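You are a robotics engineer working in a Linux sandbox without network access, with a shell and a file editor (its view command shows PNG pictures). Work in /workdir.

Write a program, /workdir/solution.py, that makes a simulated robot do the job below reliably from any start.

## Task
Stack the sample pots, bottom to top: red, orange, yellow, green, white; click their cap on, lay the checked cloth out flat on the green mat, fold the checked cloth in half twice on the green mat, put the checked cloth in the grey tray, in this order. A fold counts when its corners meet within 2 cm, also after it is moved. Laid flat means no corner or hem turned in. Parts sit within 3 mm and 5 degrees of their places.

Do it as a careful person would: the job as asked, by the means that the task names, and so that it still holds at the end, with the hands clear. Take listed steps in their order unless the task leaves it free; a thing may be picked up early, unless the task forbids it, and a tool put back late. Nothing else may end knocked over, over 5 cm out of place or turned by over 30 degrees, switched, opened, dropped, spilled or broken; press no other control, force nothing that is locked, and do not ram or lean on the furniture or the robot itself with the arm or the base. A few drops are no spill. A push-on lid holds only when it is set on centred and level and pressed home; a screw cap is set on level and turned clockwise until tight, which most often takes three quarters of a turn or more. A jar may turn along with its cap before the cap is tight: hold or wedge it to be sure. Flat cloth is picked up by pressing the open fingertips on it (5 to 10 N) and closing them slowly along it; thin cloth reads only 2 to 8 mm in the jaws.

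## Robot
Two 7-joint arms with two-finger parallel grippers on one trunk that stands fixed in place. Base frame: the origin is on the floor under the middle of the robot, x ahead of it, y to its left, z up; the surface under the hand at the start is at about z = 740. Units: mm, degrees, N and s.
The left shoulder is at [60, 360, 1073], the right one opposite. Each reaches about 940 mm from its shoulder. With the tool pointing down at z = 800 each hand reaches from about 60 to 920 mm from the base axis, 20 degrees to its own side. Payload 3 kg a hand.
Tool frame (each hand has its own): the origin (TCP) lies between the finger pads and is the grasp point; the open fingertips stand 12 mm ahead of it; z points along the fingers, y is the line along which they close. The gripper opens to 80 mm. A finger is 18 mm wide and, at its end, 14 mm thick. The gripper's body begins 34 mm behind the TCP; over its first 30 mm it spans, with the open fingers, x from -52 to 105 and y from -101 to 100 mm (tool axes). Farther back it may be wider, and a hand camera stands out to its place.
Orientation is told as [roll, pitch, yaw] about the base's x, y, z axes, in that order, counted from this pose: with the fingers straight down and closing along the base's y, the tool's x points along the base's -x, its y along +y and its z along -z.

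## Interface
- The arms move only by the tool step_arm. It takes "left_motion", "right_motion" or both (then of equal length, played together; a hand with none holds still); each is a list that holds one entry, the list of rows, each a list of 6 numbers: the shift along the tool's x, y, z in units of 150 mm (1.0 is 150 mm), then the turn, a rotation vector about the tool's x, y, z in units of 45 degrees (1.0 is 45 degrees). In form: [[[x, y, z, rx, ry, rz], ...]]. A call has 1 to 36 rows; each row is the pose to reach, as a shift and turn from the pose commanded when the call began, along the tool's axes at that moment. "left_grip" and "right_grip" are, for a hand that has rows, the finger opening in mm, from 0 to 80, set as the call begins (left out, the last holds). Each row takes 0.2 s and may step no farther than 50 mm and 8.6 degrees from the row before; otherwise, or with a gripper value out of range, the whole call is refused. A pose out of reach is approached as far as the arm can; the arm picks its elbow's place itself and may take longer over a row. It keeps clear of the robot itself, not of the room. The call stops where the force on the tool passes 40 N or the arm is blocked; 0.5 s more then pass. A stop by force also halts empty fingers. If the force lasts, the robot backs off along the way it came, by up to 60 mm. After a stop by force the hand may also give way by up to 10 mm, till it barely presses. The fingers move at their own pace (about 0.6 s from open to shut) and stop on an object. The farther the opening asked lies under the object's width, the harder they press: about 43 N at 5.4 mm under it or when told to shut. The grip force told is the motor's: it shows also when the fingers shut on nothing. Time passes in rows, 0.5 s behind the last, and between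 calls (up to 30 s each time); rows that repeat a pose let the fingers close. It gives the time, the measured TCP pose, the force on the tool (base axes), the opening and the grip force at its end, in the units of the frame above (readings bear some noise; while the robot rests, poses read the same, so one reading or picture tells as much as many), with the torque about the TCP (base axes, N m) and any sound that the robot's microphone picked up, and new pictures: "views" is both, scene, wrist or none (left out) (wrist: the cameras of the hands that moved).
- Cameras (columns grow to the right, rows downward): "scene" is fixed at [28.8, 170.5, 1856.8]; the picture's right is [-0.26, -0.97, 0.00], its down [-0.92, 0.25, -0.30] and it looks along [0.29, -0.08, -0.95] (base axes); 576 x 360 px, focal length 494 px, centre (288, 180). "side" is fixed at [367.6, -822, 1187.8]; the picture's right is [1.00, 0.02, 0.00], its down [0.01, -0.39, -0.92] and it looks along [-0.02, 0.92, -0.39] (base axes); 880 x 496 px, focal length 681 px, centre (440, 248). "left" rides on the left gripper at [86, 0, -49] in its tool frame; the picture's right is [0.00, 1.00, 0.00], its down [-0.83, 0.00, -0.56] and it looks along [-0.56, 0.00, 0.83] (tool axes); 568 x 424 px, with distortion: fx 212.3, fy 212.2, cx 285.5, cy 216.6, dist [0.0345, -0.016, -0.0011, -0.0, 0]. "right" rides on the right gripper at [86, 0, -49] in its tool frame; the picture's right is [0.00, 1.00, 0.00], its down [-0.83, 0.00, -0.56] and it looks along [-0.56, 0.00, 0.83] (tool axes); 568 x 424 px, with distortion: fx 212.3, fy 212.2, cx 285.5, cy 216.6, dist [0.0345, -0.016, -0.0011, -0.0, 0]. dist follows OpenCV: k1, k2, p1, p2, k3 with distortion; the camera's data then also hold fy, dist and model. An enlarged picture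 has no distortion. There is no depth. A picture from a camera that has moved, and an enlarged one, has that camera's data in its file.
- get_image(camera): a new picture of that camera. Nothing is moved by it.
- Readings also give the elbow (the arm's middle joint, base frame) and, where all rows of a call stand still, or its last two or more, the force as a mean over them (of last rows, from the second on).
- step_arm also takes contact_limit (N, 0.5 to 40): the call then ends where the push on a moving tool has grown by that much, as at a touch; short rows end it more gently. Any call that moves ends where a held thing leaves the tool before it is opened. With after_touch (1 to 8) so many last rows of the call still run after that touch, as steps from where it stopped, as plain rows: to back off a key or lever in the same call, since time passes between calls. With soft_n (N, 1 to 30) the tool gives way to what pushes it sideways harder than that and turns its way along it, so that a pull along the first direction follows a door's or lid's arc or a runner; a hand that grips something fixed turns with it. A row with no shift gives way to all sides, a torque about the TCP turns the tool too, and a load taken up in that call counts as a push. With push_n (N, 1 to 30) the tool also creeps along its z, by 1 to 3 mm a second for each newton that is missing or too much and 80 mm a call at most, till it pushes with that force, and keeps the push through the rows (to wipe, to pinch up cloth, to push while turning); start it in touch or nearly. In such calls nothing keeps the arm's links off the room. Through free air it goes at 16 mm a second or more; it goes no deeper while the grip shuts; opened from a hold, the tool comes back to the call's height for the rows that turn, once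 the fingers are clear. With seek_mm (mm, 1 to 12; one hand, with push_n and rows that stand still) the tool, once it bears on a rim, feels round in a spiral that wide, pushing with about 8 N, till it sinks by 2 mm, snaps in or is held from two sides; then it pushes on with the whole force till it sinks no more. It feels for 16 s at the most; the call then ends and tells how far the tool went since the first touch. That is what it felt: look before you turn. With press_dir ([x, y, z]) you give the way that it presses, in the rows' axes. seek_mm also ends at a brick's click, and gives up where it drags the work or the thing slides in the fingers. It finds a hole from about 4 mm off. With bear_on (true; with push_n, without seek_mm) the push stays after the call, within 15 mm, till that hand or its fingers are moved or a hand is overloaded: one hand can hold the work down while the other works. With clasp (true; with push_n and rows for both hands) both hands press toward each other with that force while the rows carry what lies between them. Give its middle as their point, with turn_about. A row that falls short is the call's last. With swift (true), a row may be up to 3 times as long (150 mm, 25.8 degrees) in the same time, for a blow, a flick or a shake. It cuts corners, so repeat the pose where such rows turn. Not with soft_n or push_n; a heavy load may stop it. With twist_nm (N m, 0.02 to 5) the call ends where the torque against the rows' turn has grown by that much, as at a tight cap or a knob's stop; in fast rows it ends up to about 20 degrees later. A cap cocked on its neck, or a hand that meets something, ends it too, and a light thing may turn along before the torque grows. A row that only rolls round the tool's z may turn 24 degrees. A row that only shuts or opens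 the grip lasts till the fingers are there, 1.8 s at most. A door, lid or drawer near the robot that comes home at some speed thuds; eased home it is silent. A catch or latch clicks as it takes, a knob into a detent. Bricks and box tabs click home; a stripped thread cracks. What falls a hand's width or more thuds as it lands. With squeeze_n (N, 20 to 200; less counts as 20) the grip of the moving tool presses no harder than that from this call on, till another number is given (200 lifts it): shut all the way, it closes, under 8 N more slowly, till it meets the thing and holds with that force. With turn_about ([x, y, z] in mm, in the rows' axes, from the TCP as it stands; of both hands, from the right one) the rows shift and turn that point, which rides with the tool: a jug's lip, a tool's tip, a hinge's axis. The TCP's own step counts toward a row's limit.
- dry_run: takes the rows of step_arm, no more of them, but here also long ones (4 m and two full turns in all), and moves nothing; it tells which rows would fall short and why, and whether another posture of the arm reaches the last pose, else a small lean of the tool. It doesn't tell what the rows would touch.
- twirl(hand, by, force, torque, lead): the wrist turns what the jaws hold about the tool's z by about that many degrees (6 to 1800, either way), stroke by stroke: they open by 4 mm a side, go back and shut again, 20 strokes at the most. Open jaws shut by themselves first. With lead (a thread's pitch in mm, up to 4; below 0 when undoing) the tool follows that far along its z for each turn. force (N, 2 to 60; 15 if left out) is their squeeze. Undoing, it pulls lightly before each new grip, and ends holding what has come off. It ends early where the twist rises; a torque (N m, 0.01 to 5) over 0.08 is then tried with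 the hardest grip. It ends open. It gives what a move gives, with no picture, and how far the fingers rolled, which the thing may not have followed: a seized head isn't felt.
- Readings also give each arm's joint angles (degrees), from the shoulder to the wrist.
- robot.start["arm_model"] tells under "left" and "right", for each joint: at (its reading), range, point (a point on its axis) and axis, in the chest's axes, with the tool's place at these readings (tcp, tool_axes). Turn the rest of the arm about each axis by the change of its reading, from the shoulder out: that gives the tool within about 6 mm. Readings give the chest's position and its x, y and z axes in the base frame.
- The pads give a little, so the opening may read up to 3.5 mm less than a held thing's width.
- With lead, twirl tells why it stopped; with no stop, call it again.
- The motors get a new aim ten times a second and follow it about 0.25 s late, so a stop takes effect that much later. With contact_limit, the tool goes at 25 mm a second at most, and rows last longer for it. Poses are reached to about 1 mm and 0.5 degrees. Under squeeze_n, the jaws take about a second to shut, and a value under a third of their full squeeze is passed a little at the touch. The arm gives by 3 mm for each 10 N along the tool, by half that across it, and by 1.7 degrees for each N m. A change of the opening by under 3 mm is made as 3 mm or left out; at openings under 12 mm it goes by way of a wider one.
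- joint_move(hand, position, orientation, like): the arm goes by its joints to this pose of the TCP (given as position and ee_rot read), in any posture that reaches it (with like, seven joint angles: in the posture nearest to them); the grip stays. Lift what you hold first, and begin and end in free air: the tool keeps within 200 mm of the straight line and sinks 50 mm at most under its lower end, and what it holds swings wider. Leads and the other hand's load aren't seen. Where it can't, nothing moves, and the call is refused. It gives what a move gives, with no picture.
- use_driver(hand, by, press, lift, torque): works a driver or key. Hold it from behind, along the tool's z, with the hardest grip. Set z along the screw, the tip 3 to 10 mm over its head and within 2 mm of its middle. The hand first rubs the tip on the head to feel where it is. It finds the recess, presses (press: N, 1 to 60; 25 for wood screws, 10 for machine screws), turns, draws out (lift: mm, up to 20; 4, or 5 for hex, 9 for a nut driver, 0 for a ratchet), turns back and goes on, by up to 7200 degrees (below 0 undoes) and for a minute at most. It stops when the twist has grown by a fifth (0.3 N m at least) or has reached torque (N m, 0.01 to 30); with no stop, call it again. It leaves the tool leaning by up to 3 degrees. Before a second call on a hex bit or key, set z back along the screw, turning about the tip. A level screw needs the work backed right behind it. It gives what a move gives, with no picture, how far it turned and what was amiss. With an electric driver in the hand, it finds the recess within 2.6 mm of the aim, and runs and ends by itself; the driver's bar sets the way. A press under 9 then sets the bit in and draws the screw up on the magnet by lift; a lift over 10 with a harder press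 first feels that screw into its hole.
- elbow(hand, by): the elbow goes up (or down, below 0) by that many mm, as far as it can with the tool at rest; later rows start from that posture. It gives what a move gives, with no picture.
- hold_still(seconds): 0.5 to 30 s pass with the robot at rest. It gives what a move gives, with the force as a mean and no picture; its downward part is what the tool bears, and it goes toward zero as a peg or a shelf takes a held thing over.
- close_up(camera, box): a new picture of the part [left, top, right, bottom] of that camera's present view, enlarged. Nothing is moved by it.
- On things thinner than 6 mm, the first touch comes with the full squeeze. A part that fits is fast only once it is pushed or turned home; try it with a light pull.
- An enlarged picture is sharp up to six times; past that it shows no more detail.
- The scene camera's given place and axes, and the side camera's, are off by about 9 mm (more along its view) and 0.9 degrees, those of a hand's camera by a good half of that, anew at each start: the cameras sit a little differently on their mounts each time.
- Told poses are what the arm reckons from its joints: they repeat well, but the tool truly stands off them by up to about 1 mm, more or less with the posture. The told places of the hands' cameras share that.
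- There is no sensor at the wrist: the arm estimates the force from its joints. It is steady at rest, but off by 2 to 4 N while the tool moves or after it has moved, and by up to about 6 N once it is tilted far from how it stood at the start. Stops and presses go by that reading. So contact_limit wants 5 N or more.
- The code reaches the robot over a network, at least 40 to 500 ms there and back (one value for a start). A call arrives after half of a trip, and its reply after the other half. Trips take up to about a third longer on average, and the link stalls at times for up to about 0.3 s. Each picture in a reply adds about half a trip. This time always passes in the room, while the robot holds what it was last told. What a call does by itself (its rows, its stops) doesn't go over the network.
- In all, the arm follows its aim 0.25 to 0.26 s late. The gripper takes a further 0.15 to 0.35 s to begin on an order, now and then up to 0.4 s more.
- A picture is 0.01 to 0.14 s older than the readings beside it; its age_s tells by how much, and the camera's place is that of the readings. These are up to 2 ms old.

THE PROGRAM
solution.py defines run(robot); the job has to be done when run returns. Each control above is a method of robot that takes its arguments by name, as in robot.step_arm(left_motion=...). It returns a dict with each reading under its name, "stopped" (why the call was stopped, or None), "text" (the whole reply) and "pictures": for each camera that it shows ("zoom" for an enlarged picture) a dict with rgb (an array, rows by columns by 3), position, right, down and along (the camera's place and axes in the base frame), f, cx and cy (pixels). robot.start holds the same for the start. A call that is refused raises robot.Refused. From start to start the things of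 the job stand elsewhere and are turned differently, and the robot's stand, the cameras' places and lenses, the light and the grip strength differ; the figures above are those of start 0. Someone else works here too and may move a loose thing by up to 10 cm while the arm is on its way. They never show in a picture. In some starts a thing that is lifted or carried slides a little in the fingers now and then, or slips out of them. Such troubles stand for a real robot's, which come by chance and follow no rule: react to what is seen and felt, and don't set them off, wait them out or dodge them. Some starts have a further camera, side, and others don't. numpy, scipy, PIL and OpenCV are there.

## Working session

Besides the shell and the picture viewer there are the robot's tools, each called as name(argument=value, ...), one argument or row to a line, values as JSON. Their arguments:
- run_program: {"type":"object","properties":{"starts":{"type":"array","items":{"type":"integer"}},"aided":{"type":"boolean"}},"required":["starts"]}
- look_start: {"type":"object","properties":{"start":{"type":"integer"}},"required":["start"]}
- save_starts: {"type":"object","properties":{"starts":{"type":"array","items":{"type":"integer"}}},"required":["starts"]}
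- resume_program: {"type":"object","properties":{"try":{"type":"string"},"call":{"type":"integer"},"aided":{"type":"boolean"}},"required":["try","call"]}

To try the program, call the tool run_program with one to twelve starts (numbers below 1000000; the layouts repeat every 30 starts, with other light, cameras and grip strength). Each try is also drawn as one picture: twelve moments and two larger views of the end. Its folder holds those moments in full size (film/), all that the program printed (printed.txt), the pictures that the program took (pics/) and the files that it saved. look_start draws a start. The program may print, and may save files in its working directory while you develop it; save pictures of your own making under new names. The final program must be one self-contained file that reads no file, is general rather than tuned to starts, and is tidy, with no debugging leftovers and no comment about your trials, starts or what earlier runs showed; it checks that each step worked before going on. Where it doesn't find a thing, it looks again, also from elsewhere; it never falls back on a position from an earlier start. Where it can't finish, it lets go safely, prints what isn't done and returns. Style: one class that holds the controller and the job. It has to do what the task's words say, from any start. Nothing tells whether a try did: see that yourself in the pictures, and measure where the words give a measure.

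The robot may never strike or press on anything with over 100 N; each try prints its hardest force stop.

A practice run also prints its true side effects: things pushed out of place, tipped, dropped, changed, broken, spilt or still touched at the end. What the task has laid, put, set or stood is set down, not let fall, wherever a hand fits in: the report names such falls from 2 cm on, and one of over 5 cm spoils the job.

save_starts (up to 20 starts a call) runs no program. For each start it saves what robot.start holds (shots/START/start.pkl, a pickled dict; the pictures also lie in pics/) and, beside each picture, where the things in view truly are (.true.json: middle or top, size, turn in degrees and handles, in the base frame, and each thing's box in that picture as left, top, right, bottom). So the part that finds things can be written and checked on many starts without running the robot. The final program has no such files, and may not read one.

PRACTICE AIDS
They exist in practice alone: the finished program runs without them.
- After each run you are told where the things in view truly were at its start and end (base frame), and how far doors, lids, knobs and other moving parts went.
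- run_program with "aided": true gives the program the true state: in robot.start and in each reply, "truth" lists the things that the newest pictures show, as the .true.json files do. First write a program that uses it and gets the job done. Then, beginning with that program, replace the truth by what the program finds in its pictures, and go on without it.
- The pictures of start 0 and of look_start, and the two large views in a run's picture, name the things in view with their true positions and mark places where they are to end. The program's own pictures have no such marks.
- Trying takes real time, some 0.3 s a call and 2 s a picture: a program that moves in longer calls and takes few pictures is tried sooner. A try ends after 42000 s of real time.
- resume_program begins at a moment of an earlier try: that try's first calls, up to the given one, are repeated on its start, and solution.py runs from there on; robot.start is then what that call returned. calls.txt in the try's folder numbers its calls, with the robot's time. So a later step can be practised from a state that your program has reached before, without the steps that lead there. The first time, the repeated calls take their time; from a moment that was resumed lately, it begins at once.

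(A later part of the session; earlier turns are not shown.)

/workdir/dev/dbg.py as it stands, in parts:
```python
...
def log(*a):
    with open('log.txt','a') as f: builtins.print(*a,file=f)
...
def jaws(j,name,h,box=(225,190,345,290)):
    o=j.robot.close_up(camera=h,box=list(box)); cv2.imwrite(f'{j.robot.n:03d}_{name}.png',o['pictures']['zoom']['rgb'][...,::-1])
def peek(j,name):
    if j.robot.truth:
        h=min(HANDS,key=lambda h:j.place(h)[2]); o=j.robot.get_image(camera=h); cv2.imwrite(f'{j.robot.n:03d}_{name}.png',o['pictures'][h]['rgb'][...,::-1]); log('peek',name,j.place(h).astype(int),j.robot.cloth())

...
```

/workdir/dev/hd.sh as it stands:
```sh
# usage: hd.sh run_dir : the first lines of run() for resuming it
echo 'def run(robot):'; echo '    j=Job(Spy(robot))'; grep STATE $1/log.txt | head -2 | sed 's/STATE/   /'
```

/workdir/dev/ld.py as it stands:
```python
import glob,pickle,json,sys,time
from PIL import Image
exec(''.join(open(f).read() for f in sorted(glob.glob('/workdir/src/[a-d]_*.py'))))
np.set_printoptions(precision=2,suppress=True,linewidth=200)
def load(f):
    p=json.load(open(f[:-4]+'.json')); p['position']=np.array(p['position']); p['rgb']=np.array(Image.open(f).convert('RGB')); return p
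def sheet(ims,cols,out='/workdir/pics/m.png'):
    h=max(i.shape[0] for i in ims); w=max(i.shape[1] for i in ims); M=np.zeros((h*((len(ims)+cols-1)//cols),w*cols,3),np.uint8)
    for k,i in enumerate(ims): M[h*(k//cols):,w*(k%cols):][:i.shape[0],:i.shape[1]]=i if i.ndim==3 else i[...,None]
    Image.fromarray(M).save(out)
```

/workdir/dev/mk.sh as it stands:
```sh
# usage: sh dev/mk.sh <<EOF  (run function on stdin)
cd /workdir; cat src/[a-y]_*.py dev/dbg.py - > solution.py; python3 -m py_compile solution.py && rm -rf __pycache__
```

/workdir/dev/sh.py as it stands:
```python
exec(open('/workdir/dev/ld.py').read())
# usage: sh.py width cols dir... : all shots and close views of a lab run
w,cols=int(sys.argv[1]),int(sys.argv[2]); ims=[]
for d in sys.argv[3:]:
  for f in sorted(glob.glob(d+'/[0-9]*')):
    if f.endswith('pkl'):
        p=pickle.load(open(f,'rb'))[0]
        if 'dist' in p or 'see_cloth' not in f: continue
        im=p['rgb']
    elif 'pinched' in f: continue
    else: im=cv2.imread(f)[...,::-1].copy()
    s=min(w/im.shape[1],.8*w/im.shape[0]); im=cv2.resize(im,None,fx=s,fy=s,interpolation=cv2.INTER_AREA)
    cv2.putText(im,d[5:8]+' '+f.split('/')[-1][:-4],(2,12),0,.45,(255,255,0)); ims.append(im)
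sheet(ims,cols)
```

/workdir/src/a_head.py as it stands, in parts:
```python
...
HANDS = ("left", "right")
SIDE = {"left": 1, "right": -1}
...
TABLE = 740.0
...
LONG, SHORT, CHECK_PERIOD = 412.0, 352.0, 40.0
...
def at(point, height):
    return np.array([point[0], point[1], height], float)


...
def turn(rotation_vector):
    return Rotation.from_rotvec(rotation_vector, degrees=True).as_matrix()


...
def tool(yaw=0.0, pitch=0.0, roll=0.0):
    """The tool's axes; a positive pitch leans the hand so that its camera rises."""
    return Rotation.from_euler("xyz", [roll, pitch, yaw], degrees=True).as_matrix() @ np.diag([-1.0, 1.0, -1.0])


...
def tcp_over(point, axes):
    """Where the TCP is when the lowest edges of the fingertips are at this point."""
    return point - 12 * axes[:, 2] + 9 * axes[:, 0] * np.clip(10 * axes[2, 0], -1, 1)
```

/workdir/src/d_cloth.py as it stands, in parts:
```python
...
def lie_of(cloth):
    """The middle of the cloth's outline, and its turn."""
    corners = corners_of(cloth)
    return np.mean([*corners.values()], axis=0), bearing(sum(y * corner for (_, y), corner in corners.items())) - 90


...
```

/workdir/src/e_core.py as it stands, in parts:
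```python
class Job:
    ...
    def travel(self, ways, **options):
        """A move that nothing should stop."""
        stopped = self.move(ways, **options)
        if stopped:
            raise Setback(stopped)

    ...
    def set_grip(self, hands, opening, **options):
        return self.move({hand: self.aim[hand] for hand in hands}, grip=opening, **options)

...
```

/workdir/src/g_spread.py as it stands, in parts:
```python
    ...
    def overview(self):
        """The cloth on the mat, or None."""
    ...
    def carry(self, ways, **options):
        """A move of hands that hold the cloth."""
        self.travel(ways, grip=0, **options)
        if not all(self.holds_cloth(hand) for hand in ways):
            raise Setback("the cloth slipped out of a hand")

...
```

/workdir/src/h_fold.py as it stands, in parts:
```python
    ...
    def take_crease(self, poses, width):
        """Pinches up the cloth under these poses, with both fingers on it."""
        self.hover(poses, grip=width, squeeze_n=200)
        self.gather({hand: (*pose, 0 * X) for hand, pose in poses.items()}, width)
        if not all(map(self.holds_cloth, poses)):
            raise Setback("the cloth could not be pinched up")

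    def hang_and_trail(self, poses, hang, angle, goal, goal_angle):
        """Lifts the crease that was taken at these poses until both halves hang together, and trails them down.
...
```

View /workdir/pics/m.png

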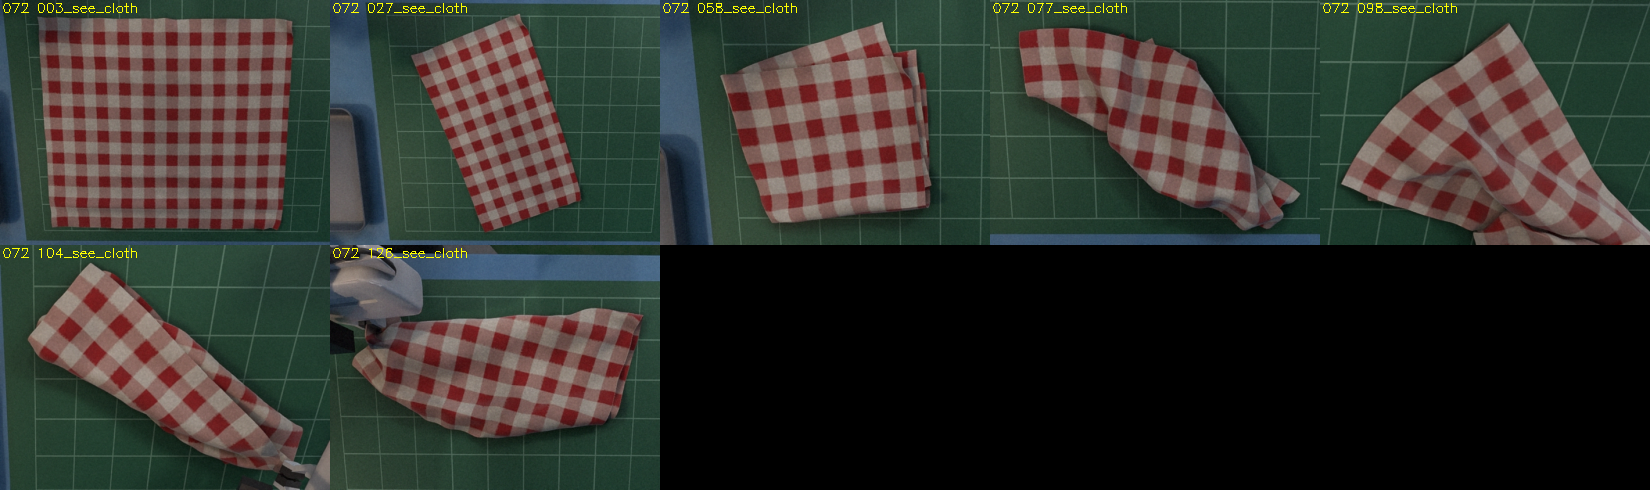

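```bash
cd /workdir; d=runs/072_start136; sed -n '/DO fold_second/,/DO fling/p' $d/log.txt | cut -c1-190 | head -52; grep -E "^#(9|1[0-9]|2[0-5]) " runs/071_start136/log.txt | cut -c1-130
```

```text
DO fold_second
#28 558.3 hover<take_crease r[518.8 167.3 848.8] [  0.   -6.9 110.4] F-1.2 o64.4 g0 j3=32 
#29 559.7 press<gather r[518.9 166.7 766.5] [ -0.1  -7.  110.2] F0.9 o64.4 g0 j3=28 
#30 562.3 press<gather r[519.1 167.3 755.1] [  0.   -6.9 110.2] F2.2 o64.4 g0 j3=27 stopped in row 10 (right hand): 
#31 563.4 press<gather r[519.1 167.2 754.7] [ -0.1  -7.  110.2] F7.7 o64.6 g0 j3=27 
#32 564.4 gather<take_crease r[519.  167.3 754.7] [ -0.1  -7.  110.2] F8.2 o58.9 g1 j3=27 
#33 565.4 gather<take_crease r[518.9 167.3 754.7] [ -0.1  -6.9 110.2] F8.4 o54.3 g1 j3=27 
#34 566.6 gather<take_crease r[519.1 167.1 754.7] [ -0.1  -7.  110.2] F8.1 o48.5 g1 j3=27 
#35 567.6 gather<take_crease r[518.9 167.2 754.7] [ -0.1  -7.  110.2] F8.1 o43.7 g1 j3=27 
#36 569.0 gather<take_crease r[518.8 167.2 754.8] [ -0.1  -7.  110.2] F8.3 o39.1 g0 j3=27 
#37 570.1 gather<take_crease r[519.  167.  754.8] [ -0.2  -7.  110.2] F8.3 o33.6 g1 j3=27 
#38 571.3 gather<take_crease r[518.8 167.2 754.8] [ -0.2  -7.1 110.2] F8.1 o29.0 g1 j3=27 
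#39 572.3 gather<take_crease r[519.  167.  754.8] [ -0.3  -7.1 110.2] F8.1 o23.5 g2 j3=27 
#40 573.5 gather<take_crease r[519.2 167.2 754.7] [  0.   -6.9 110.1] F7.9 o18.9 g1 j3=27 
#41 574.6 gather<take_crease r[519.1 167.3 754.8] [ -0.2  -6.9 110.2] F7.9 o14.5 g1 j3=27 
#42 575.6 gather<take_crease r[519.2 167.5 754.8] [ -0.2  -7.4 110.2] F8.1 o3.5 g28 j3=27 
#43 578.6 carry<fold_second r[534.3 123.5 766.4] [ -0.1  -7.4 110.1] F0.6 o3.5 g28 j3=28 
#44 581.8 fold_second<tend_cloth l[478.4 276.3 814.2] [ -0.1  -7.  -69.6] F-0.1 o69.5 g0 j3=1 
#45 583.1 fold_second<tend_cloth l[478.2 276.7 766.7] [ -0.1  -7.  -69.6] F-0.1 o69.5 g0 j3=7 
#46 587.4 fold_second<tend_cloth l[478.2 276.7 767. ] [ -0.2  -7.  -69.6] F0.0 o3.2 g17 j3=7 
jaws 3.2 3.5
peek pinched [534 123 766] [[326, 230, 741], [603, 355, 741], [600, 351, 749], [342, 235, 752]] 0.43 top781 d[9, 20, 282, 287, 299, 303]
#48 589.1 carry<hang_and_trail l[478.3 277.  857.5] [ -0.2  -7.  -69.6] F-0.4 o3.2 g17 j3=-1 r[534.4 123.8 856.9] [  0.   -7.4 110.1] F0.5 o3.5 g28 j3=33 
#49 592.7 carry<hang_and_trail l[301.  224.3 918. ] [-30.2  -6.3 -76.4] F-1.5 o3.0 g17 j3=1 r[328.8  63.6 916.9] [30.2 -5.8 96.4] F-0.3 o3.2 g28 j3=50 
#50 597.1 carry<hang_and_trail l[502.  259.2 767. ] [  0.2  -7.  -79.9] F5.8 o3.2 g17 j3=1 r[528.9  99.6 764.2] [  0.   -7.3 100.1] F1.6 o3.5 g28 j3=24 
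#51 599.2 hang_and_trail<fold_second l[502.1 259.5 767.4] [  0.   -7.  -79.9] F-1.6 o20.0 g0 j3=1 r[528.9  99.5 762.8] [  0.2  -7.3 100.1] F1.0 o19.6 g0 j3=24 
#52 601.8 hang_and_trail<fold_second l[529.9 265.6 779.6] [  0.   -7.  -79.9] F-2.4 o20.0 g0 j3=-2 r[558.8 104.3 782.7] [  0.2  -7.3 100. ] F-1.2 o19.6 g0 j3=25 
#53 603.0 let_go<hang_and_trail l[530.  265.8 779.6] [ -0.5  -7.3 -79.8] F-2.3 o40.0 g0 j3=-2 r[558.7 104.3 782.7] [  0.2  -7.3 100. ] F-1.4 o39.6 g0 j3=25 
#54 604.4 let_go<hang_and_trail l[530.3 265.8 880.2] [ -0.3  -7.2 -79.9] F-2.4 o40.0 g0 j3=-7 r[558.8 104.1 880.2] [  0.2  -7.3 100.1] F1.4 o39.6 g0 j3=30 
#55 607.7 park<hang_and_trail r[ 474.5 -187.7 1049.7] [ 0.4 -0.1 -0.1] F-0.3 o39.6 g0 j3=19 
#56 610.7 overview<tend_cloth l[ 557.8  294.2 1130.1] [-0.4 24.2 -0.2] F-2.6 o40.0 g0 j3=-12 
cloth 0.295 [205 249 225 179] 0.926 [46, 10, 8] [[324, 229, 741], [354, 267, 741], [379, 275, 741], [366, 252, 756]] 0.29 top767 d[24, 26, 30, 48, 50, 71]
DO shake_out
#59 613.8 hover<take_crease l[374.3 227.1 849.9] [ 0.3 15.   0.1] F-2.1 o40.0 g0 j3=-3 
#60 615.2 press<gather l[374.4 228.1 767.5] [ 0.2 15.1  0. ] F-1.1 o40.0 g0 j3=-4 
#61 617.6 press<gather l[374.5 226.7 758.9] [ 0.2 15.   0. ] F0.6 o40.0 g0 j3=-3 stopped in row 9 (left hand): 
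#62 618.8 press<gather l[374.4 225.8 758. ] [ 0.2 14.9  0.1] F6.9 o40.0 g0 j3=-3 
#63 620.5 gather<take_crease l[374.5 225.4 757.9] [-0.1 14.9  0. ] F7.3 o34.0 g0 j3=-3 
#64 621.6 gather<take_crease l[374.6 225.9 757.9] [-0.1 14.7  0. ] F8.0 o29.0 g2 j3=-3 
#65 623.0 gather<take_crease l[374.5 225.8 757.9] [-0.4 14.8 -0.1] F8.0 o24.6 g1 j3=-2 
#66 624.2 gather<take_crease l[374.6 225.8 757.9] [-0.1 14.8  0.1] F7.3 o19.3 g2 j3=-3 
#67 625.2 gather<take_crease l[374.6 225.9 757.9] [-0.1 14.7  0.1] F7.0 o14.0 g2 j3=-3 
#68 630.8 gather<take_crease l[374.7 226.1 757.9] [-0.3 14.7  0.1] F7.3 o5.8 g4 j3=-2 
#69 632.2 gather<take_crease l[374.5 225.7 757.9] [-0.1 14.7  0.2] F7.3 o4.6 g18 j3=-2 
#70 633.2 park<cast r[ 474.3 -187.7 1049.7] [0.3 0.  0.2] F0.9 o39.6 g0 j3=19 
#71 638.4 carry<cast l[ 534.7  253.  1172.2] [-0.1  0.1 19.7] F-1.3 o4.4 g17 j3=-5 
#72 640.8 carry<cast l[636.2 386.7 796.9] [-0.1  0.  20. ] F-1.1 o4.4 g17 j3=-8 
#73 642.0 let_go<shake_out l[636.9 386.7 797.4] [-0.2  0.  19.9] F-1.9 o40.2 g0 j3=-8 
#74 643.1 let_go<shake_out l[636.7 387.  878.7] [-0.2 -0.1 19.9] F-0.9 o40.2 g0 j3=-10 
#75 645.3 overview<tend_cloth l[ 555.   293.8 1129.6] [ 0.2 23.8 -0.1] F-2.5 o40.2 g0 j3=-5 
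cloth 0.247 [428 263 131 219] 0.588 [79, 45, 42] [[667, 436, 741], [487, 264, 741], [482, 232, 741], [704, 407, 741]] 0.24 top789 d[32, 47, 248, 259, 275, 282]
DO fling_by_corners
#9 562.0 gather<efold r[522.6 204.6 754.8] [ -0.1  -7.9 110.4] F6.8 o48.8 g1 j3=34 
#10 563.1 gather<efold r[523.  205.  754.9] [ -0.1  -8.  110.5] F6.4 o44.2 g0 j3=34 
#11 564.3 gather<efold r[522.9 204.8 754.9] [ -0.2  -8.  110.5] F6.8 o38.4 g0 j3=34 
#12 565.4 gather<efold r[522.6 204.8 754.9] [ -0.2  -8.  110.5] F7.0 o33.6 g1 j3=34 
#13 566.3 gather<efold r[523.2 205.  754.9] [ -0.2  -8.1 110.1] F8.9 o29.0 g0 j3=34 
#14 567.5 gather<efold r[522.9 205.  754.9] [ -0.3  -8.1 110.1] F8.8 o23.2 g1 j3=34 
#15 568.5 gather<efold r[522.9 204.7 754.9] [  0.   -8.  110.1] F7.3 o19.3 g0 j3=34 
#16 569.7 gather<efold r[522.6 204.8 754.9] [ -0.1  -8.  110.2] F7.6 o13.8 g1 j3=34 
#17 575.2 gather<efold r[523.1 205.1 754.9] [ -0.4  -8.2 110.3] F7.3 o5.5 g6 j3=34 
#18 576.6 gather<efold r[523.1 205.  754.9] [ -0.2  -8.2 110.4] F6.6 o4.8 g17 j3=34 
#19 579.8 carry<efold r[538.3 161.8 763.4] [ -0.1  -8.1 110.4] F-1.2 o4.8 g18 j3=35 
#22 583.6 efold<run l[481.6 311.8 813. ] [ -0.1  -7.8 -69.5] F-1.9 o70.4 g0 j3=-10 
#23 585.0 efold<run l[483.1 311.8 762.1] [  0.   -7.8 -69.5] F-1.6 o70.4 g0 j3=-0 
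#24 588.7 efold<run l[483.  311.7 763.1] [ -0.1  -7.8 -69.5] F1.1 o5.5 g18 j3=-0 
```

```bash
cd /workdir && cat > dev/lab_f.py <<'EOF'
def fold2(self, cloth, R=99, Lr=95, W=60, pull=55, h=7, bias=-6, up=30):
    middle, angle = lie_of(cloth)
    axes = {hand: tool(angle - 90 * SIDE[hand], -7) for hand in HANDS}
    def pose(hand, pulled=pull, height=0):
        return tcp_over(middle + turn(angle * Z) @ [bias, (Lr if hand=='left' else -R) - pulled, height], axes[hand]), axes[hand]
    self.take_crease({"right": pose("right", 0)}, W); peek(self,'r')
    self.carry({"right": [pose("right", 0, up), pose("right", height=up), pose("right", height=10)]}, step=8); peek(self,'pulled')
    self.travel({"left": [pose("left", -15, 150), pose("left", height=60)]}, grip=70); jaws(self,'l','left',(180,80,390,290))
    self.travel({"left": pose("left", height=h)}, step=15)
    self.set_grip(["left"], 0, squeeze_n=20, rest=4)
    self.hang_and_trail({hand: pose(hand) for hand in HANDS}, SHORT / 2 - 32, angle, at((515, max(self.mat[1] - 150, 180)), TABLE), 10)
    self.overview()
EOF
cat > dev/v.sh <<'EOF'
# usage: v.sh labfile statedir 'python line'
cd /workdir; (cat dev/$1.py; sh dev/hd.sh runs/$2; echo "    $3") | sh dev/mk.sh
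EOF
cat > dev/w.sh <<'EOF'
cd /workdir; d=$(ls -d runs/* | tail -1); echo $d; grep -E "^cloth|peek|jaws|SETB|reach|block|limit|^short" $d/log.txt | cut -c1-170
EOF
sh dev/v.sh lab_f 064_start136 'fold2(j,j.overview())'
```

```text
(no output)
```

resume_program(
  try="072_start136",
  call=312,
  aided=true,
)

```text
start 136: the program ran to its end; ended at 612 s after 36 calls; force stops 0; side effects: none; picture: runs/073_start136/film.png
truly, at the start (base frame, mm): red sample pot middle [397.0, -31.0, 760.0], turned -163.0 degrees; orange sample pot middle [289.0, -220.0, 760.0], turned -153.0 degrees; yellow sample pot middle [384.0, -216.0, 760.0], turned -90.0 degrees; green sample pot middle [391.0, -137.0, 760.0], turned -91.0 degrees; white sample pot middle [282.0, -48.0, 760.0], turned 66.0 degrees; black pot cap middle [309.0, -134.0, 748.0], turned 173.0 degrees; checked cloth middle [507.0, 256.0, 763.0], its own corners [[469.0, 211.0, 741.0], [535.0, 159.0, 741.0], [453.0, 227.0, 758.0], [421.0, 381.0, 741.0]], 19% lying open; green mat top [498.0, 295.0, 740.0], turned -90.0 degrees; grey tray top [573.0, -145.0, 744.0], turned -90.0 degrees; grey tray middle [573.0, -145.0, 755.0], turned -90.0 degrees; yellow t-shirt middle [391.0, 745.0, 770.0], its own corners (two of the hem, then the upper outer ends) [[314.0, 766.0, 742.0], [380.0, 716.0, 744.0], [379.0, 659.0, 741.0], [336.0, 834.0, 741.0]], the middle of its top edge [490.0, 720.0, 749.0], 17% lying open
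truly, at the end (base frame, mm): red sample pot middle [751.0, -218.0, 760.0], turned 145.0 degrees; orange sample pot middle [751.0, -218.0, 794.0], turned 157.0 degrees; yellow sample pot middle [752.0, -217.0, 828.0], turned -171.0 degrees; green sample pot middle [751.0, -217.0, 862.0], turned -141.0 degrees; white sample pot middle [751.0, -216.0, 896.0], turned 16.0 degrees; black pot cap middle [751.0, -216.0, 919.0], turned 123.0 degrees; checked cloth middle [458.0, 166.0, 745.0], its own corners [[340.0, 227.0, 741.0], [344.0, 234.0, 741.0], [403.0, 239.0, 741.0], [373.0, 255.0, 753.0]], 27% lying open; green mat top [498.0, 295.0, 740.0], turned -90.0 degrees; grey tray top [573.0, -145.0, 744.0], turned -90.0 degrees; grey tray middle [573.0, -145.0, 755.0], turned -90.0 degrees
```

```bash
cd /workdir; sh dev/w.sh; sh dev/v.sh lab_f 064_start136 'fold2(j,j.overview(),R=104,W=45,pull=70,up=40)'
```

```text
runs/073_start136
cloth 0.52 [213 213 358 356] 0.988 [8, 7, 3] [[294, 278, 741], [629, 400, 741], [630, 395, 751], [301, 278, 750]] 0.51 top752 d[11, 11, 349, 350, 355, 356]
peek r [521 157 754] [[303, 256, 741], [635, 380, 741], [635, 374, 751], [310, 257, 750]] 0.47 top764 d[11, 11, 345, 347, 352, 354]
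peek pulled [540 105 762] [[345, 241, 741], [613, 342, 741], [613, 337, 751], [352, 240, 750]] 0.42 top784 d[11, 11, 278, 280, 284, 286]
jaws 3.7 4.1
peek pinched [480 273 761] [[338, 232, 741], [582, 350, 741], [583, 346, 749], [356, 242, 752]] 0.42 top774 d[9, 23, 249, 250, 270, 271]
cloth 0.267 [212 223 192 179] 0.955 [23, 10, 5] [[340, 227, 741], [344, 234, 741], [403, 239, 741], [373, 255, 753]] 0.27 top758 d[8, 36, 37, 44, 59, 64]
```

resume_program(
  try="072_start136",
  call=312,
  aided=true,
)

```text
start 136: the program ran to its end; ended at 611 s after 33 calls; force stops 0; side effects: none; picture: runs/074_start136/film.png
truly, at the start (base frame, mm): red sample pot middle [397.0, -31.0, 760.0], turned -163.0 degrees; orange sample pot middle [289.0, -220.0, 760.0], turned -153.0 degrees; yellow sample pot middle [384.0, -216.0, 760.0], turned -90.0 degrees; green sample pot middle [391.0, -137.0, 760.0], turned -91.0 degrees; white sample pot middle [282.0, -48.0, 760.0], turned 66.0 degrees; black pot cap middle [309.0, -134.0, 748.0], turned 173.0 degrees; checked cloth middle [507.0, 256.0, 763.0], its own corners [[469.0, 211.0, 741.0], [535.0, 159.0, 741.0], [453.0, 227.0, 758.0], [421.0, 381.0, 741.0]], 19% lying open; green mat top [498.0, 295.0, 740.0], turned -90.0 degrees; grey tray top [573.0, -145.0, 744.0], turned -90.0 degrees; grey tray middle [573.0, -145.0, 755.0], turned -90.0 degrees; yellow t-shirt middle [391.0, 745.0, 770.0], its own corners (two of the hem, then the upper outer ends) [[314.0, 766.0, 742.0], [380.0, 716.0, 744.0], [379.0, 659.0, 741.0], [336.0, 834.0, 741.0]], the middle of its top edge [490.0, 720.0, 749.0], 17% lying open
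truly, at the end (base frame, mm): red sample pot middle [751.0, -218.0, 760.0], turned 145.0 degrees; orange sample pot middle [751.0, -218.0, 794.0], turned 157.0 degrees; yellow sample pot middle [752.0, -217.0, 828.0], turned -171.0 degrees; green sample pot middle [751.0, -217.0, 862.0], turned -141.0 degrees; white sample pot middle [751.0, -216.0, 896.0], turned 16.0 degrees; black pot cap middle [751.0, -216.0, 919.0], turned 123.0 degrees; checked cloth middle [460.0, 190.0, 744.0], its own corners [[357.0, 278.0, 741.0], [383.0, 292.0, 742.0], [390.0, 293.0, 741.0], [388.0, 289.0, 756.0]], 28% lying open; green mat top [498.0, 295.0, 740.0], turned -90.0 degrees; grey tray top [573.0, -145.0, 744.0], turned -90.0 degrees; grey tray middle [573.0, -145.0, 755.0], turned -90.0 degrees
```

```bash
cd /workdir; sh dev/w.sh; python dev/sh.py 330 5 $(ls -d runs/* | tail -2)
```

```text
runs/074_start136
cloth 0.52 [212 213 358 356] 0.989 [8, 7, 3] [[294, 278, 741], [629, 400, 741], [630, 395, 751], [301, 278, 750]] 0.51 top752 d[11, 11, 349, 350, 355, 356]
peek r [524 153 754] [[298, 266, 741], [632, 387, 741], [632, 381, 751], [305, 266, 750]] 0.49 top760 d[11, 11, 346, 348, 353, 355]
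peek pulled [547  86 762] [[348, 233, 741], [612, 328, 741], [613, 322, 751], [354, 232, 750]] 0.43 top778 d[10, 11, 274, 275, 279, 280]
jaws 4.6 3.5
peek pinched [484 260 760] [[348, 234, 741], [595, 334, 741], [597, 328, 751], [361, 238, 751]] 0.42 top787 d[11, 16, 252, 253, 266, 266]
cloth 0.274 [215 217 183 190] 0.984 [14, 7, 3] [[357, 278, 741], [383, 292, 742], [390, 293, 741], [388, 289, 756]] 0.28 top764 d[7, 15, 15, 29, 36, 36]
```

View /workdir/pics/m.png

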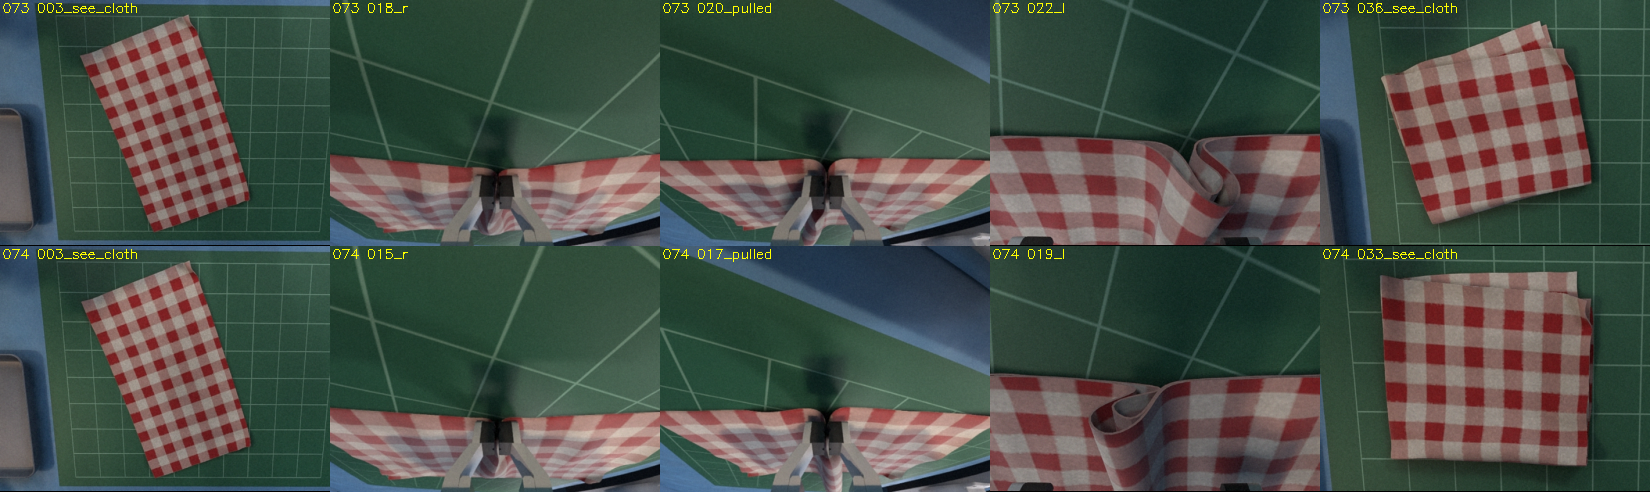

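```bash
cd /workdir && cat > dev/lab_f.py <<'EOF'
def fold2(self, cloth, R=101, Lr=95, W=55, pull=60, h=10, bias=-6, up=25, G=45):
    middle, angle = lie_of(cloth)
    axes = {hand: tool(angle - 90 * SIDE[hand], -7) for hand in HANDS}
    def pose(hand, pulled=pull, height=0):
        return tcp_over(middle + turn(angle * Z) @ [bias, (Lr if hand=='left' else -R) - pulled, height], axes[hand]), axes[hand]
    self.take_crease({"right": pose("right", 0)}, W)
    self.travel({"left": [pose("left", -60, 150), pose("left", 0, 60), pose("left", 0, h)]}, grip=G)
    self.travel({"right": [pose("right", 0, up), pose("right", height=up)], "left": [pose("left", 0, h), pose("left", height=h)]}, step=8); peek(self,'pinched')
    jaws(self,'l','left',(200,150,370,290))
    self.set_grip(["left"], 0, squeeze_n=20, rest=4); jaws(self,'l','left',(200,150,370,290))
    self.hang_and_trail({hand: pose(hand) for hand in HANDS}, SHORT / 2 - 32, angle, at((515, max(self.mat[1] - 150, 180)), TABLE), 10)
    self.overview()
EOF
sh dev/v.sh lab_f 064_start136 'fold2(j,j.overview())'
```

```text
(no output)
```

resume_program(
  try="072_start136",
  call=312,
  aided=true,
)

```text
start 136: the program ran to its end; ended at 615 s after 35 calls; force stops 0; side effects: none; picture: runs/075_start136/film.png
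truly, at the start (base frame, mm): red sample pot middle [397.0, -31.0, 760.0], turned -163.0 degrees; orange sample pot middle [289.0, -220.0, 760.0], turned -153.0 degrees; yellow sample pot middle [384.0, -216.0, 760.0], turned -90.0 degrees; green sample pot middle [391.0, -137.0, 760.0], turned -91.0 degrees; white sample pot middle [282.0, -48.0, 760.0], turned 66.0 degrees; black pot cap middle [309.0, -134.0, 748.0], turned 173.0 degrees; checked cloth middle [507.0, 256.0, 763.0], its own corners [[469.0, 211.0, 741.0], [535.0, 159.0, 741.0], [453.0, 227.0, 758.0], [421.0, 381.0, 741.0]], 19% lying open; green mat top [498.0, 295.0, 740.0], turned -90.0 degrees; grey tray top [573.0, -145.0, 744.0], turned -90.0 degrees; grey tray middle [573.0, -145.0, 755.0], turned -90.0 degrees; yellow t-shirt middle [391.0, 745.0, 770.0], its own corners (two of the hem, then the upper outer ends) [[314.0, 766.0, 742.0], [380.0, 716.0, 744.0], [379.0, 659.0, 741.0], [336.0, 834.0, 741.0]], the middle of its top edge [490.0, 720.0, 749.0], 17% lying open
truly, at the end (base frame, mm): red sample pot middle [751.0, -218.0, 760.0], turned 145.0 degrees; orange sample pot middle [751.0, -218.0, 794.0], turned 157.0 degrees; yellow sample pot middle [752.0, -217.0, 828.0], turned -171.0 degrees; green sample pot middle [751.0, -217.0, 862.0], turned -141.0 degrees; white sample pot middle [751.0, -216.0, 896.0], turned 16.0 degrees; black pot cap middle [751.0, -216.0, 919.0], turned 123.0 degrees; checked cloth middle [464.0, 174.0, 744.0], its own corners [[355.0, 246.0, 745.0], [353.0, 253.0, 741.0], [367.0, 258.0, 741.0], [381.0, 258.0, 756.0]], 27% lying open; green mat top [498.0, 295.0, 740.0], turned -90.0 degrees; grey tray top [573.0, -145.0, 744.0], turned -90.0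 degrees; grey tray middle [573.0, -145.0, 755.0], turned -90.0 degrees
```

```bash
cd /workdir; sh dev/w.sh; sh dev/v.sh lab_f 064_start136 'fold2(j,j.overview(),G=36,h=20,up=45,pull=70)'
```

```text
runs/075_start136
cloth 0.52 [212 213 358 356] 0.989 [8, 7, 3] [[294, 278, 741], [629, 400, 741], [630, 395, 751], [301, 278, 750]] 0.51 top752 d[11, 11, 349, 350, 355, 356]
peek pinched [481 269 762] [[339, 224, 741], [639, 329, 741], [639, 323, 751], [345, 224, 750]] 0.45 top782 d[10, 11, 310, 312, 316, 317]
jaws 5.3 4.8
peek pinched [480 269 763] [[340, 225, 741], [619, 334, 741], [619, 329, 750], [358, 235, 752]] 0.43 top781 d[10, 23, 277, 279, 297, 299]
cloth 0.27 [212 216 189 184] 0.977 [9, 8, 6] [[355, 246, 745], [353, 253, 741], [367, 258, 741], [381, 258, 756]] 0.27 top764 d[8, 14, 17, 20, 30, 32]
```

resume_program(
  try="072_start136",
  call=312,
  aided=true,
)

```text
start 136: the program ran to its end; ended at 614 s after 35 calls; force stops 0; side effects: none; picture: runs/076_start136/film.png
truly, at the start (base frame, mm): red sample pot middle [397.0, -31.0, 760.0], turned -163.0 degrees; orange sample pot middle [289.0, -220.0, 760.0], turned -153.0 degrees; yellow sample pot middle [384.0, -216.0, 760.0], turned -90.0 degrees; green sample pot middle [391.0, -137.0, 760.0], turned -91.0 degrees; white sample pot middle [282.0, -48.0, 760.0], turned 66.0 degrees; black pot cap middle [309.0, -134.0, 748.0], turned 173.0 degrees; checked cloth middle [507.0, 256.0, 763.0], its own corners [[469.0, 211.0, 741.0], [535.0, 159.0, 741.0], [453.0, 227.0, 758.0], [421.0, 381.0, 741.0]], 19% lying open; green mat top [498.0, 295.0, 740.0], turned -90.0 degrees; grey tray top [573.0, -145.0, 744.0], turned -90.0 degrees; grey tray middle [573.0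, -145.0, 755.0], turned -90.0 degrees; yellow t-shirt middle [391.0, 745.0, 770.0], its own corners (two of the hem, then the upper outer ends) [[314.0, 766.0, 742.0], [380.0, 716.0, 744.0], [379.0, 659.0, 741.0], [336.0, 834.0, 741.0]], the middle of its top edge [490.0, 720.0, 749.0], 17% lying open
truly, at the end (base frame, mm): red sample pot middle [751.0, -218.0, 760.0], turned 145.0 degrees; orange sample pot middle [751.0, -218.0, 794.0], turned 157.0 degrees; yellow sample pot middle [752.0, -217.0, 828.0], turned -171.0 degrees; green sample pot middle [751.0, -217.0, 862.0], turned -141.0 degrees; white sample pot middle [751.0, -216.0, 896.0], turned 16.0 degrees; black pot cap middle [751.0, -216.0, 919.0], turned 123.0 degrees; checked cloth middle [448.0, 144.0, 748.0], its own corners [[327.0, 163.0, 776.0], [398.0, 182.0, 741.0], [371.0, 220.0, 741.0], [368.0, 238.0, 755.0]], 28% lying open; green mat top [498.0, 295.0, 740.0], turned -90.0 degrees; grey tray top [573.0, -145.0, 744.0], turned -90.0 degrees; grey tray middle [573.0, -145.0, 755.0], turned -90.0 degrees
```

```bash
cd /workdir; sh dev/w.sh; python dev/sh.py 400 4 $(ls -d runs/* | tail -2)
```

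```text
runs/076_start136
cloth 0.52 [213 213 358 356] 0.989 [8, 7, 3] [[294, 278, 741], [629, 400, 741], [630, 395, 751], [301, 278, 750]] 0.51 top752 d[11, 11, 349, 350, 355, 356]
peek pinched [484 260 773] [[342, 198, 741], [623, 319, 741], [624, 313, 751], [349, 198, 750]] 0.43 top800 d[11, 11, 298, 299, 304, 305]
jaws 2.3 4.6
peek pinched [484 260 773] [[343, 198, 741], [623, 319, 741], [624, 314, 751], [358, 207, 751]] 0.42 top800 d[11, 20, 286, 287, 304, 305]
cloth 0.297 [208 258 268 175] 0.83 [80, 57, 34] [[327, 163, 776], [398, 182, 741], [371, 220, 741], [368, 238, 755]] 0.28 top781 d[23, 46, 65, 80, 81, 88]
```

View /workdir/pics/m.png

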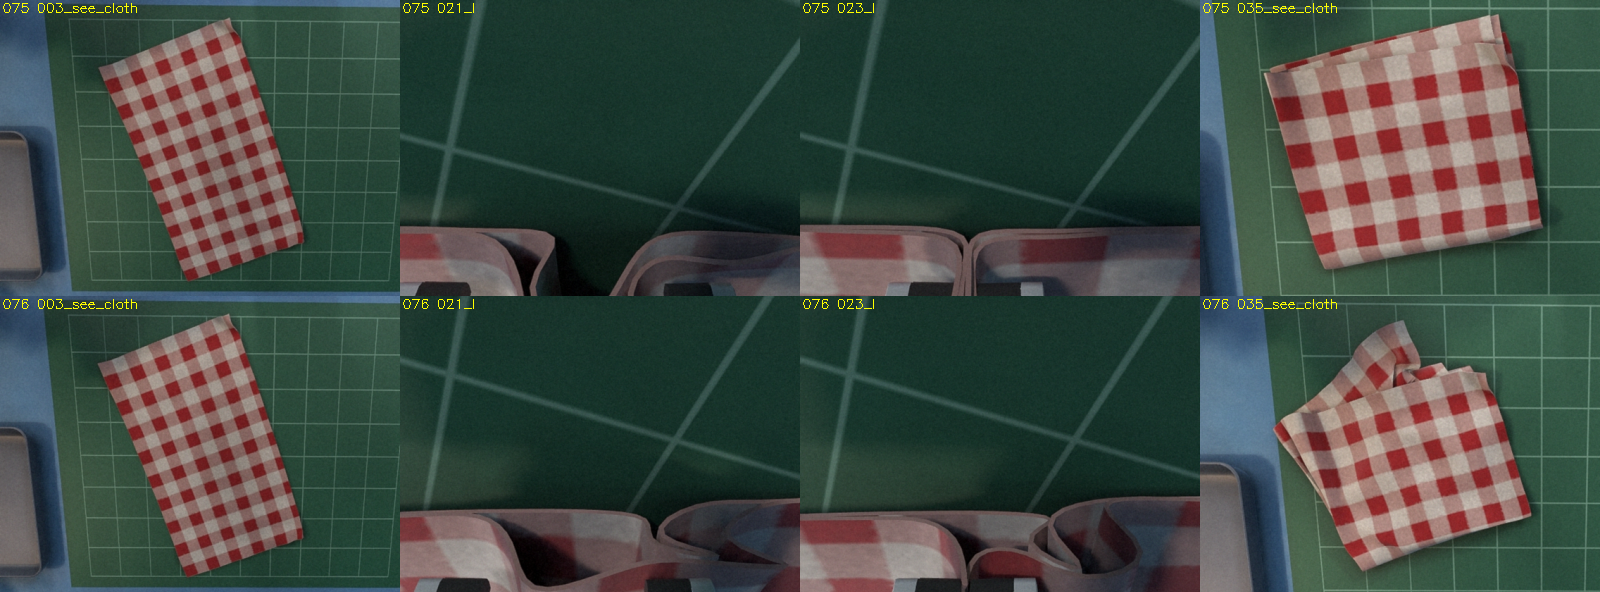

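```bash
cd /workdir; sed -i 's/(200,150,370,290)/(185,215,385,345)/g' dev/lab_f.py; sh dev/v.sh lab_f 064_start136 'fold2(j,j.overview(),G=62,h=9,up=60,pull=75,bias=-2,Lr=100,W=70)'
```

```text
(no output)
```

resume_program(
  try="072_start136",
  call=312,
  aided=true,
)

```text
start 136: the program ran to its end; ended at 621 s after 38 calls; force stops 0; side effects: none; picture: runs/077_start136/film.png
truly, at the start (base frame, mm): red sample pot middle [397.0, -31.0, 760.0], turned -163.0 degrees; orange sample pot middle [289.0, -220.0, 760.0], turned -153.0 degrees; yellow sample pot middle [384.0, -216.0, 760.0], turned -90.0 degrees; green sample pot middle [391.0, -137.0, 760.0], turned -91.0 degrees; white sample pot middle [282.0, -48.0, 760.0], turned 66.0 degrees; black pot cap middle [309.0, -134.0, 748.0], turned 173.0 degrees; checked cloth middle [507.0, 256.0, 763.0], its own corners [[469.0, 211.0, 741.0], [535.0, 159.0, 741.0], [453.0, 227.0, 758.0], [421.0, 381.0, 741.0]], 19% lying open; green mat top [498.0, 295.0, 740.0], turned -90.0 degrees; grey tray top [573.0, -145.0, 744.0], turned -90.0 degrees; grey tray middle [573.0, -145.0, 755.0], turned -90.0 degrees; yellow t-shirt middle [391.0, 745.0, 770.0], its own corners (two of the hem, then the upper outer ends) [[314.0, 766.0, 742.0], [380.0, 716.0, 744.0], [379.0, 659.0, 741.0], [336.0, 834.0, 741.0]], the middle of its top edge [490.0, 720.0, 749.0], 17% lying open
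truly, at the end (base frame, mm): red sample pot middle [751.0, -218.0, 760.0], turned 145.0 degrees; orange sample pot middle [751.0, -218.0, 794.0], turned 157.0 degrees; yellow sample pot middle [752.0, -217.0, 828.0], turned -171.0 degrees; green sample pot middle [751.0, -217.0, 862.0], turned -141.0 degrees; white sample pot middle [751.0, -216.0, 896.0], turned 16.0 degrees; black pot cap middle [751.0, -216.0, 919.0], turned 123.0 degrees; checked cloth middle [490.0, 181.0, 744.0], its own corners [[394.0, 273.0, 741.0], [407.0, 279.0, 741.0], [416.0, 281.0, 741.0], [404.0, 270.0, 754.0]], 26% lying open; green mat top [498.0, 295.0, 740.0], turned -90.0 degrees; grey tray top [573.0, -145.0, 744.0], turned -90.0 degrees; grey tray middle [573.0, -145.0, 755.0], turned -90.0 degrees
```

```bash
cd /workdir; sh dev/w.sh; cat >> dev/lab_f.py <<'EOF'
def fold2b(self, cloth, R=101, Lr=99, W=70, bias=-4, lean=-7):
    middle, angle = lie_of(cloth)
    axes = {hand: tool(angle - 90 * SIDE[hand], lean if hand=='left' else -7) for hand in HANDS}
    poses={hand:(tcp_over(middle + turn(angle * Z) @ [bias, (Lr if hand=='left' else -R), 0], axes[hand]), axes[hand]) for hand in HANDS}
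    self.take_crease(poses, W); jaws(self,'l','left',(185,215,385,345))
    self.hang_and_trail(poses, SHORT / 2 - W/2, angle, at((515, max(self.mat[1] - 150, 180)), TABLE), 10)
    self.overview()
EOF
sh dev/v.sh lab_f 064_start136 'fold2b(j,j.overview(),lean=-15)'
```

```text
runs/077_start136
cloth 0.52 [212 213 358 356] 0.989 [8, 7, 3] [[294, 278, 741], [629, 400, 741], [630, 395, 751], [301, 278, 750]] 0.51 top752 d[11, 11, 349, 350, 355, 356]
peek pinched [488 261 761] [[373, 216, 741], [597, 307, 741], [598, 301, 751], [379, 216, 750]] 0.36 top828 d[10, 11, 234, 236, 240, 241]
jaws 4.4 4.6
peek pinched [488 261 762] [[378, 221, 741], [597, 306, 741], [598, 301, 751], [385, 221, 750]] 0.35 top828 d[11, 11, 227, 228, 234, 234]
cloth 0.268 [210 219 182 183] 0.989 [10, 2, 2] [[394, 273, 741], [407, 279, 741], [416, 281, 741], [404, 270, 754]] 0.26 top762 d[9, 14, 16, 16, 20, 23]
```

resume_program(
  try="072_start136",
  call=312,
  aided=true,
)

```text
start 136: the program ran to its end; ended at 613 s after 34 calls; force stops 0; side effects: none; picture: runs/078_start136/film.png
truly, at the start (base frame, mm): red sample pot middle [397.0, -31.0, 760.0], turned -163.0 degrees; orange sample pot middle [289.0, -220.0, 760.0], turned -153.0 degrees; yellow sample pot middle [384.0, -216.0, 760.0], turned -90.0 degrees; green sample pot middle [391.0, -137.0, 760.0], turned -91.0 degrees; white sample pot middle [282.0, -48.0, 760.0], turned 66.0 degrees; black pot cap middle [309.0, -134.0, 748.0], turned 173.0 degrees; checked cloth middle [507.0, 256.0, 763.0], its own corners [[469.0, 211.0, 741.0], [535.0, 159.0, 741.0], [453.0, 227.0, 758.0], [421.0, 381.0, 741.0]], 19% lying open; green mat top [498.0, 295.0, 740.0], turned -90.0 degrees; grey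 tray top [573.0, -145.0, 744.0], turned -90.0 degrees; grey tray middle [573.0, -145.0, 755.0], turned -90.0 degrees; yellow t-shirt middle [391.0, 745.0, 770.0], its own corners (two of the hem, then the upper outer ends) [[314.0, 766.0, 742.0], [380.0, 716.0, 744.0], [379.0, 659.0, 741.0], [336.0, 834.0, 741.0]], the middle of its top edge [490.0, 720.0, 749.0], 17% lying open
truly, at the end (base frame, mm): red sample pot middle [751.0, -218.0, 760.0], turned 145.0 degrees; orange sample pot middle [751.0, -218.0, 794.0], turned 157.0 degrees; yellow sample pot middle [752.0, -217.0, 828.0], turned -171.0 degrees; green sample pot middle [751.0, -217.0, 862.0], turned -141.0 degrees; white sample pot middle [751.0, -216.0, 896.0], turned 16.0 degrees; black pot cap middle [751.0, -216.0, 919.0], turned 123.0 degrees; checked cloth middle [454.0, 174.0, 744.0], its own corners [[351.0, 256.0, 742.0], [350.0, 253.0, 741.0], [368.0, 259.0, 741.0], [362.0, 257.0, 756.0]], 26% lying open; green mat top [498.0, 295.0, 740.0], turned -90.0 degrees; grey tray top [573.0, -145.0, 744.0], turned -90.0 degrees; grey tray middle [573.0, -145.0, 755.0], turned -90.0 degrees
```

```bash
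cd /workdir; sh dev/w.sh; python dev/sh.py 400 4 $(ls -d runs/* | tail -2)
```

```text
runs/078_start136
cloth 0.52 [213 213 358 356] 0.989 [8, 7, 3] [[294, 278, 741], [629, 400, 741], [630, 395, 751], [301, 278, 750]] 0.51 top752 d[11, 11, 349, 350, 355, 356]
jaws 7.4 4.1
peek pinched [524 157 754] [[323, 288, 741], [600, 391, 741], [600, 386, 750], [330, 288, 750]] 0.42 top768 d[10, 11, 287, 289, 293, 295]
cloth 0.258 [210 216 175 181] 0.984 [6, 4, 4] [[351, 256, 742], [350, 253, 741], [368, 259, 741], [362, 257, 756]] 0.26 top766 d[3, 16, 17, 17, 18, 19]
```

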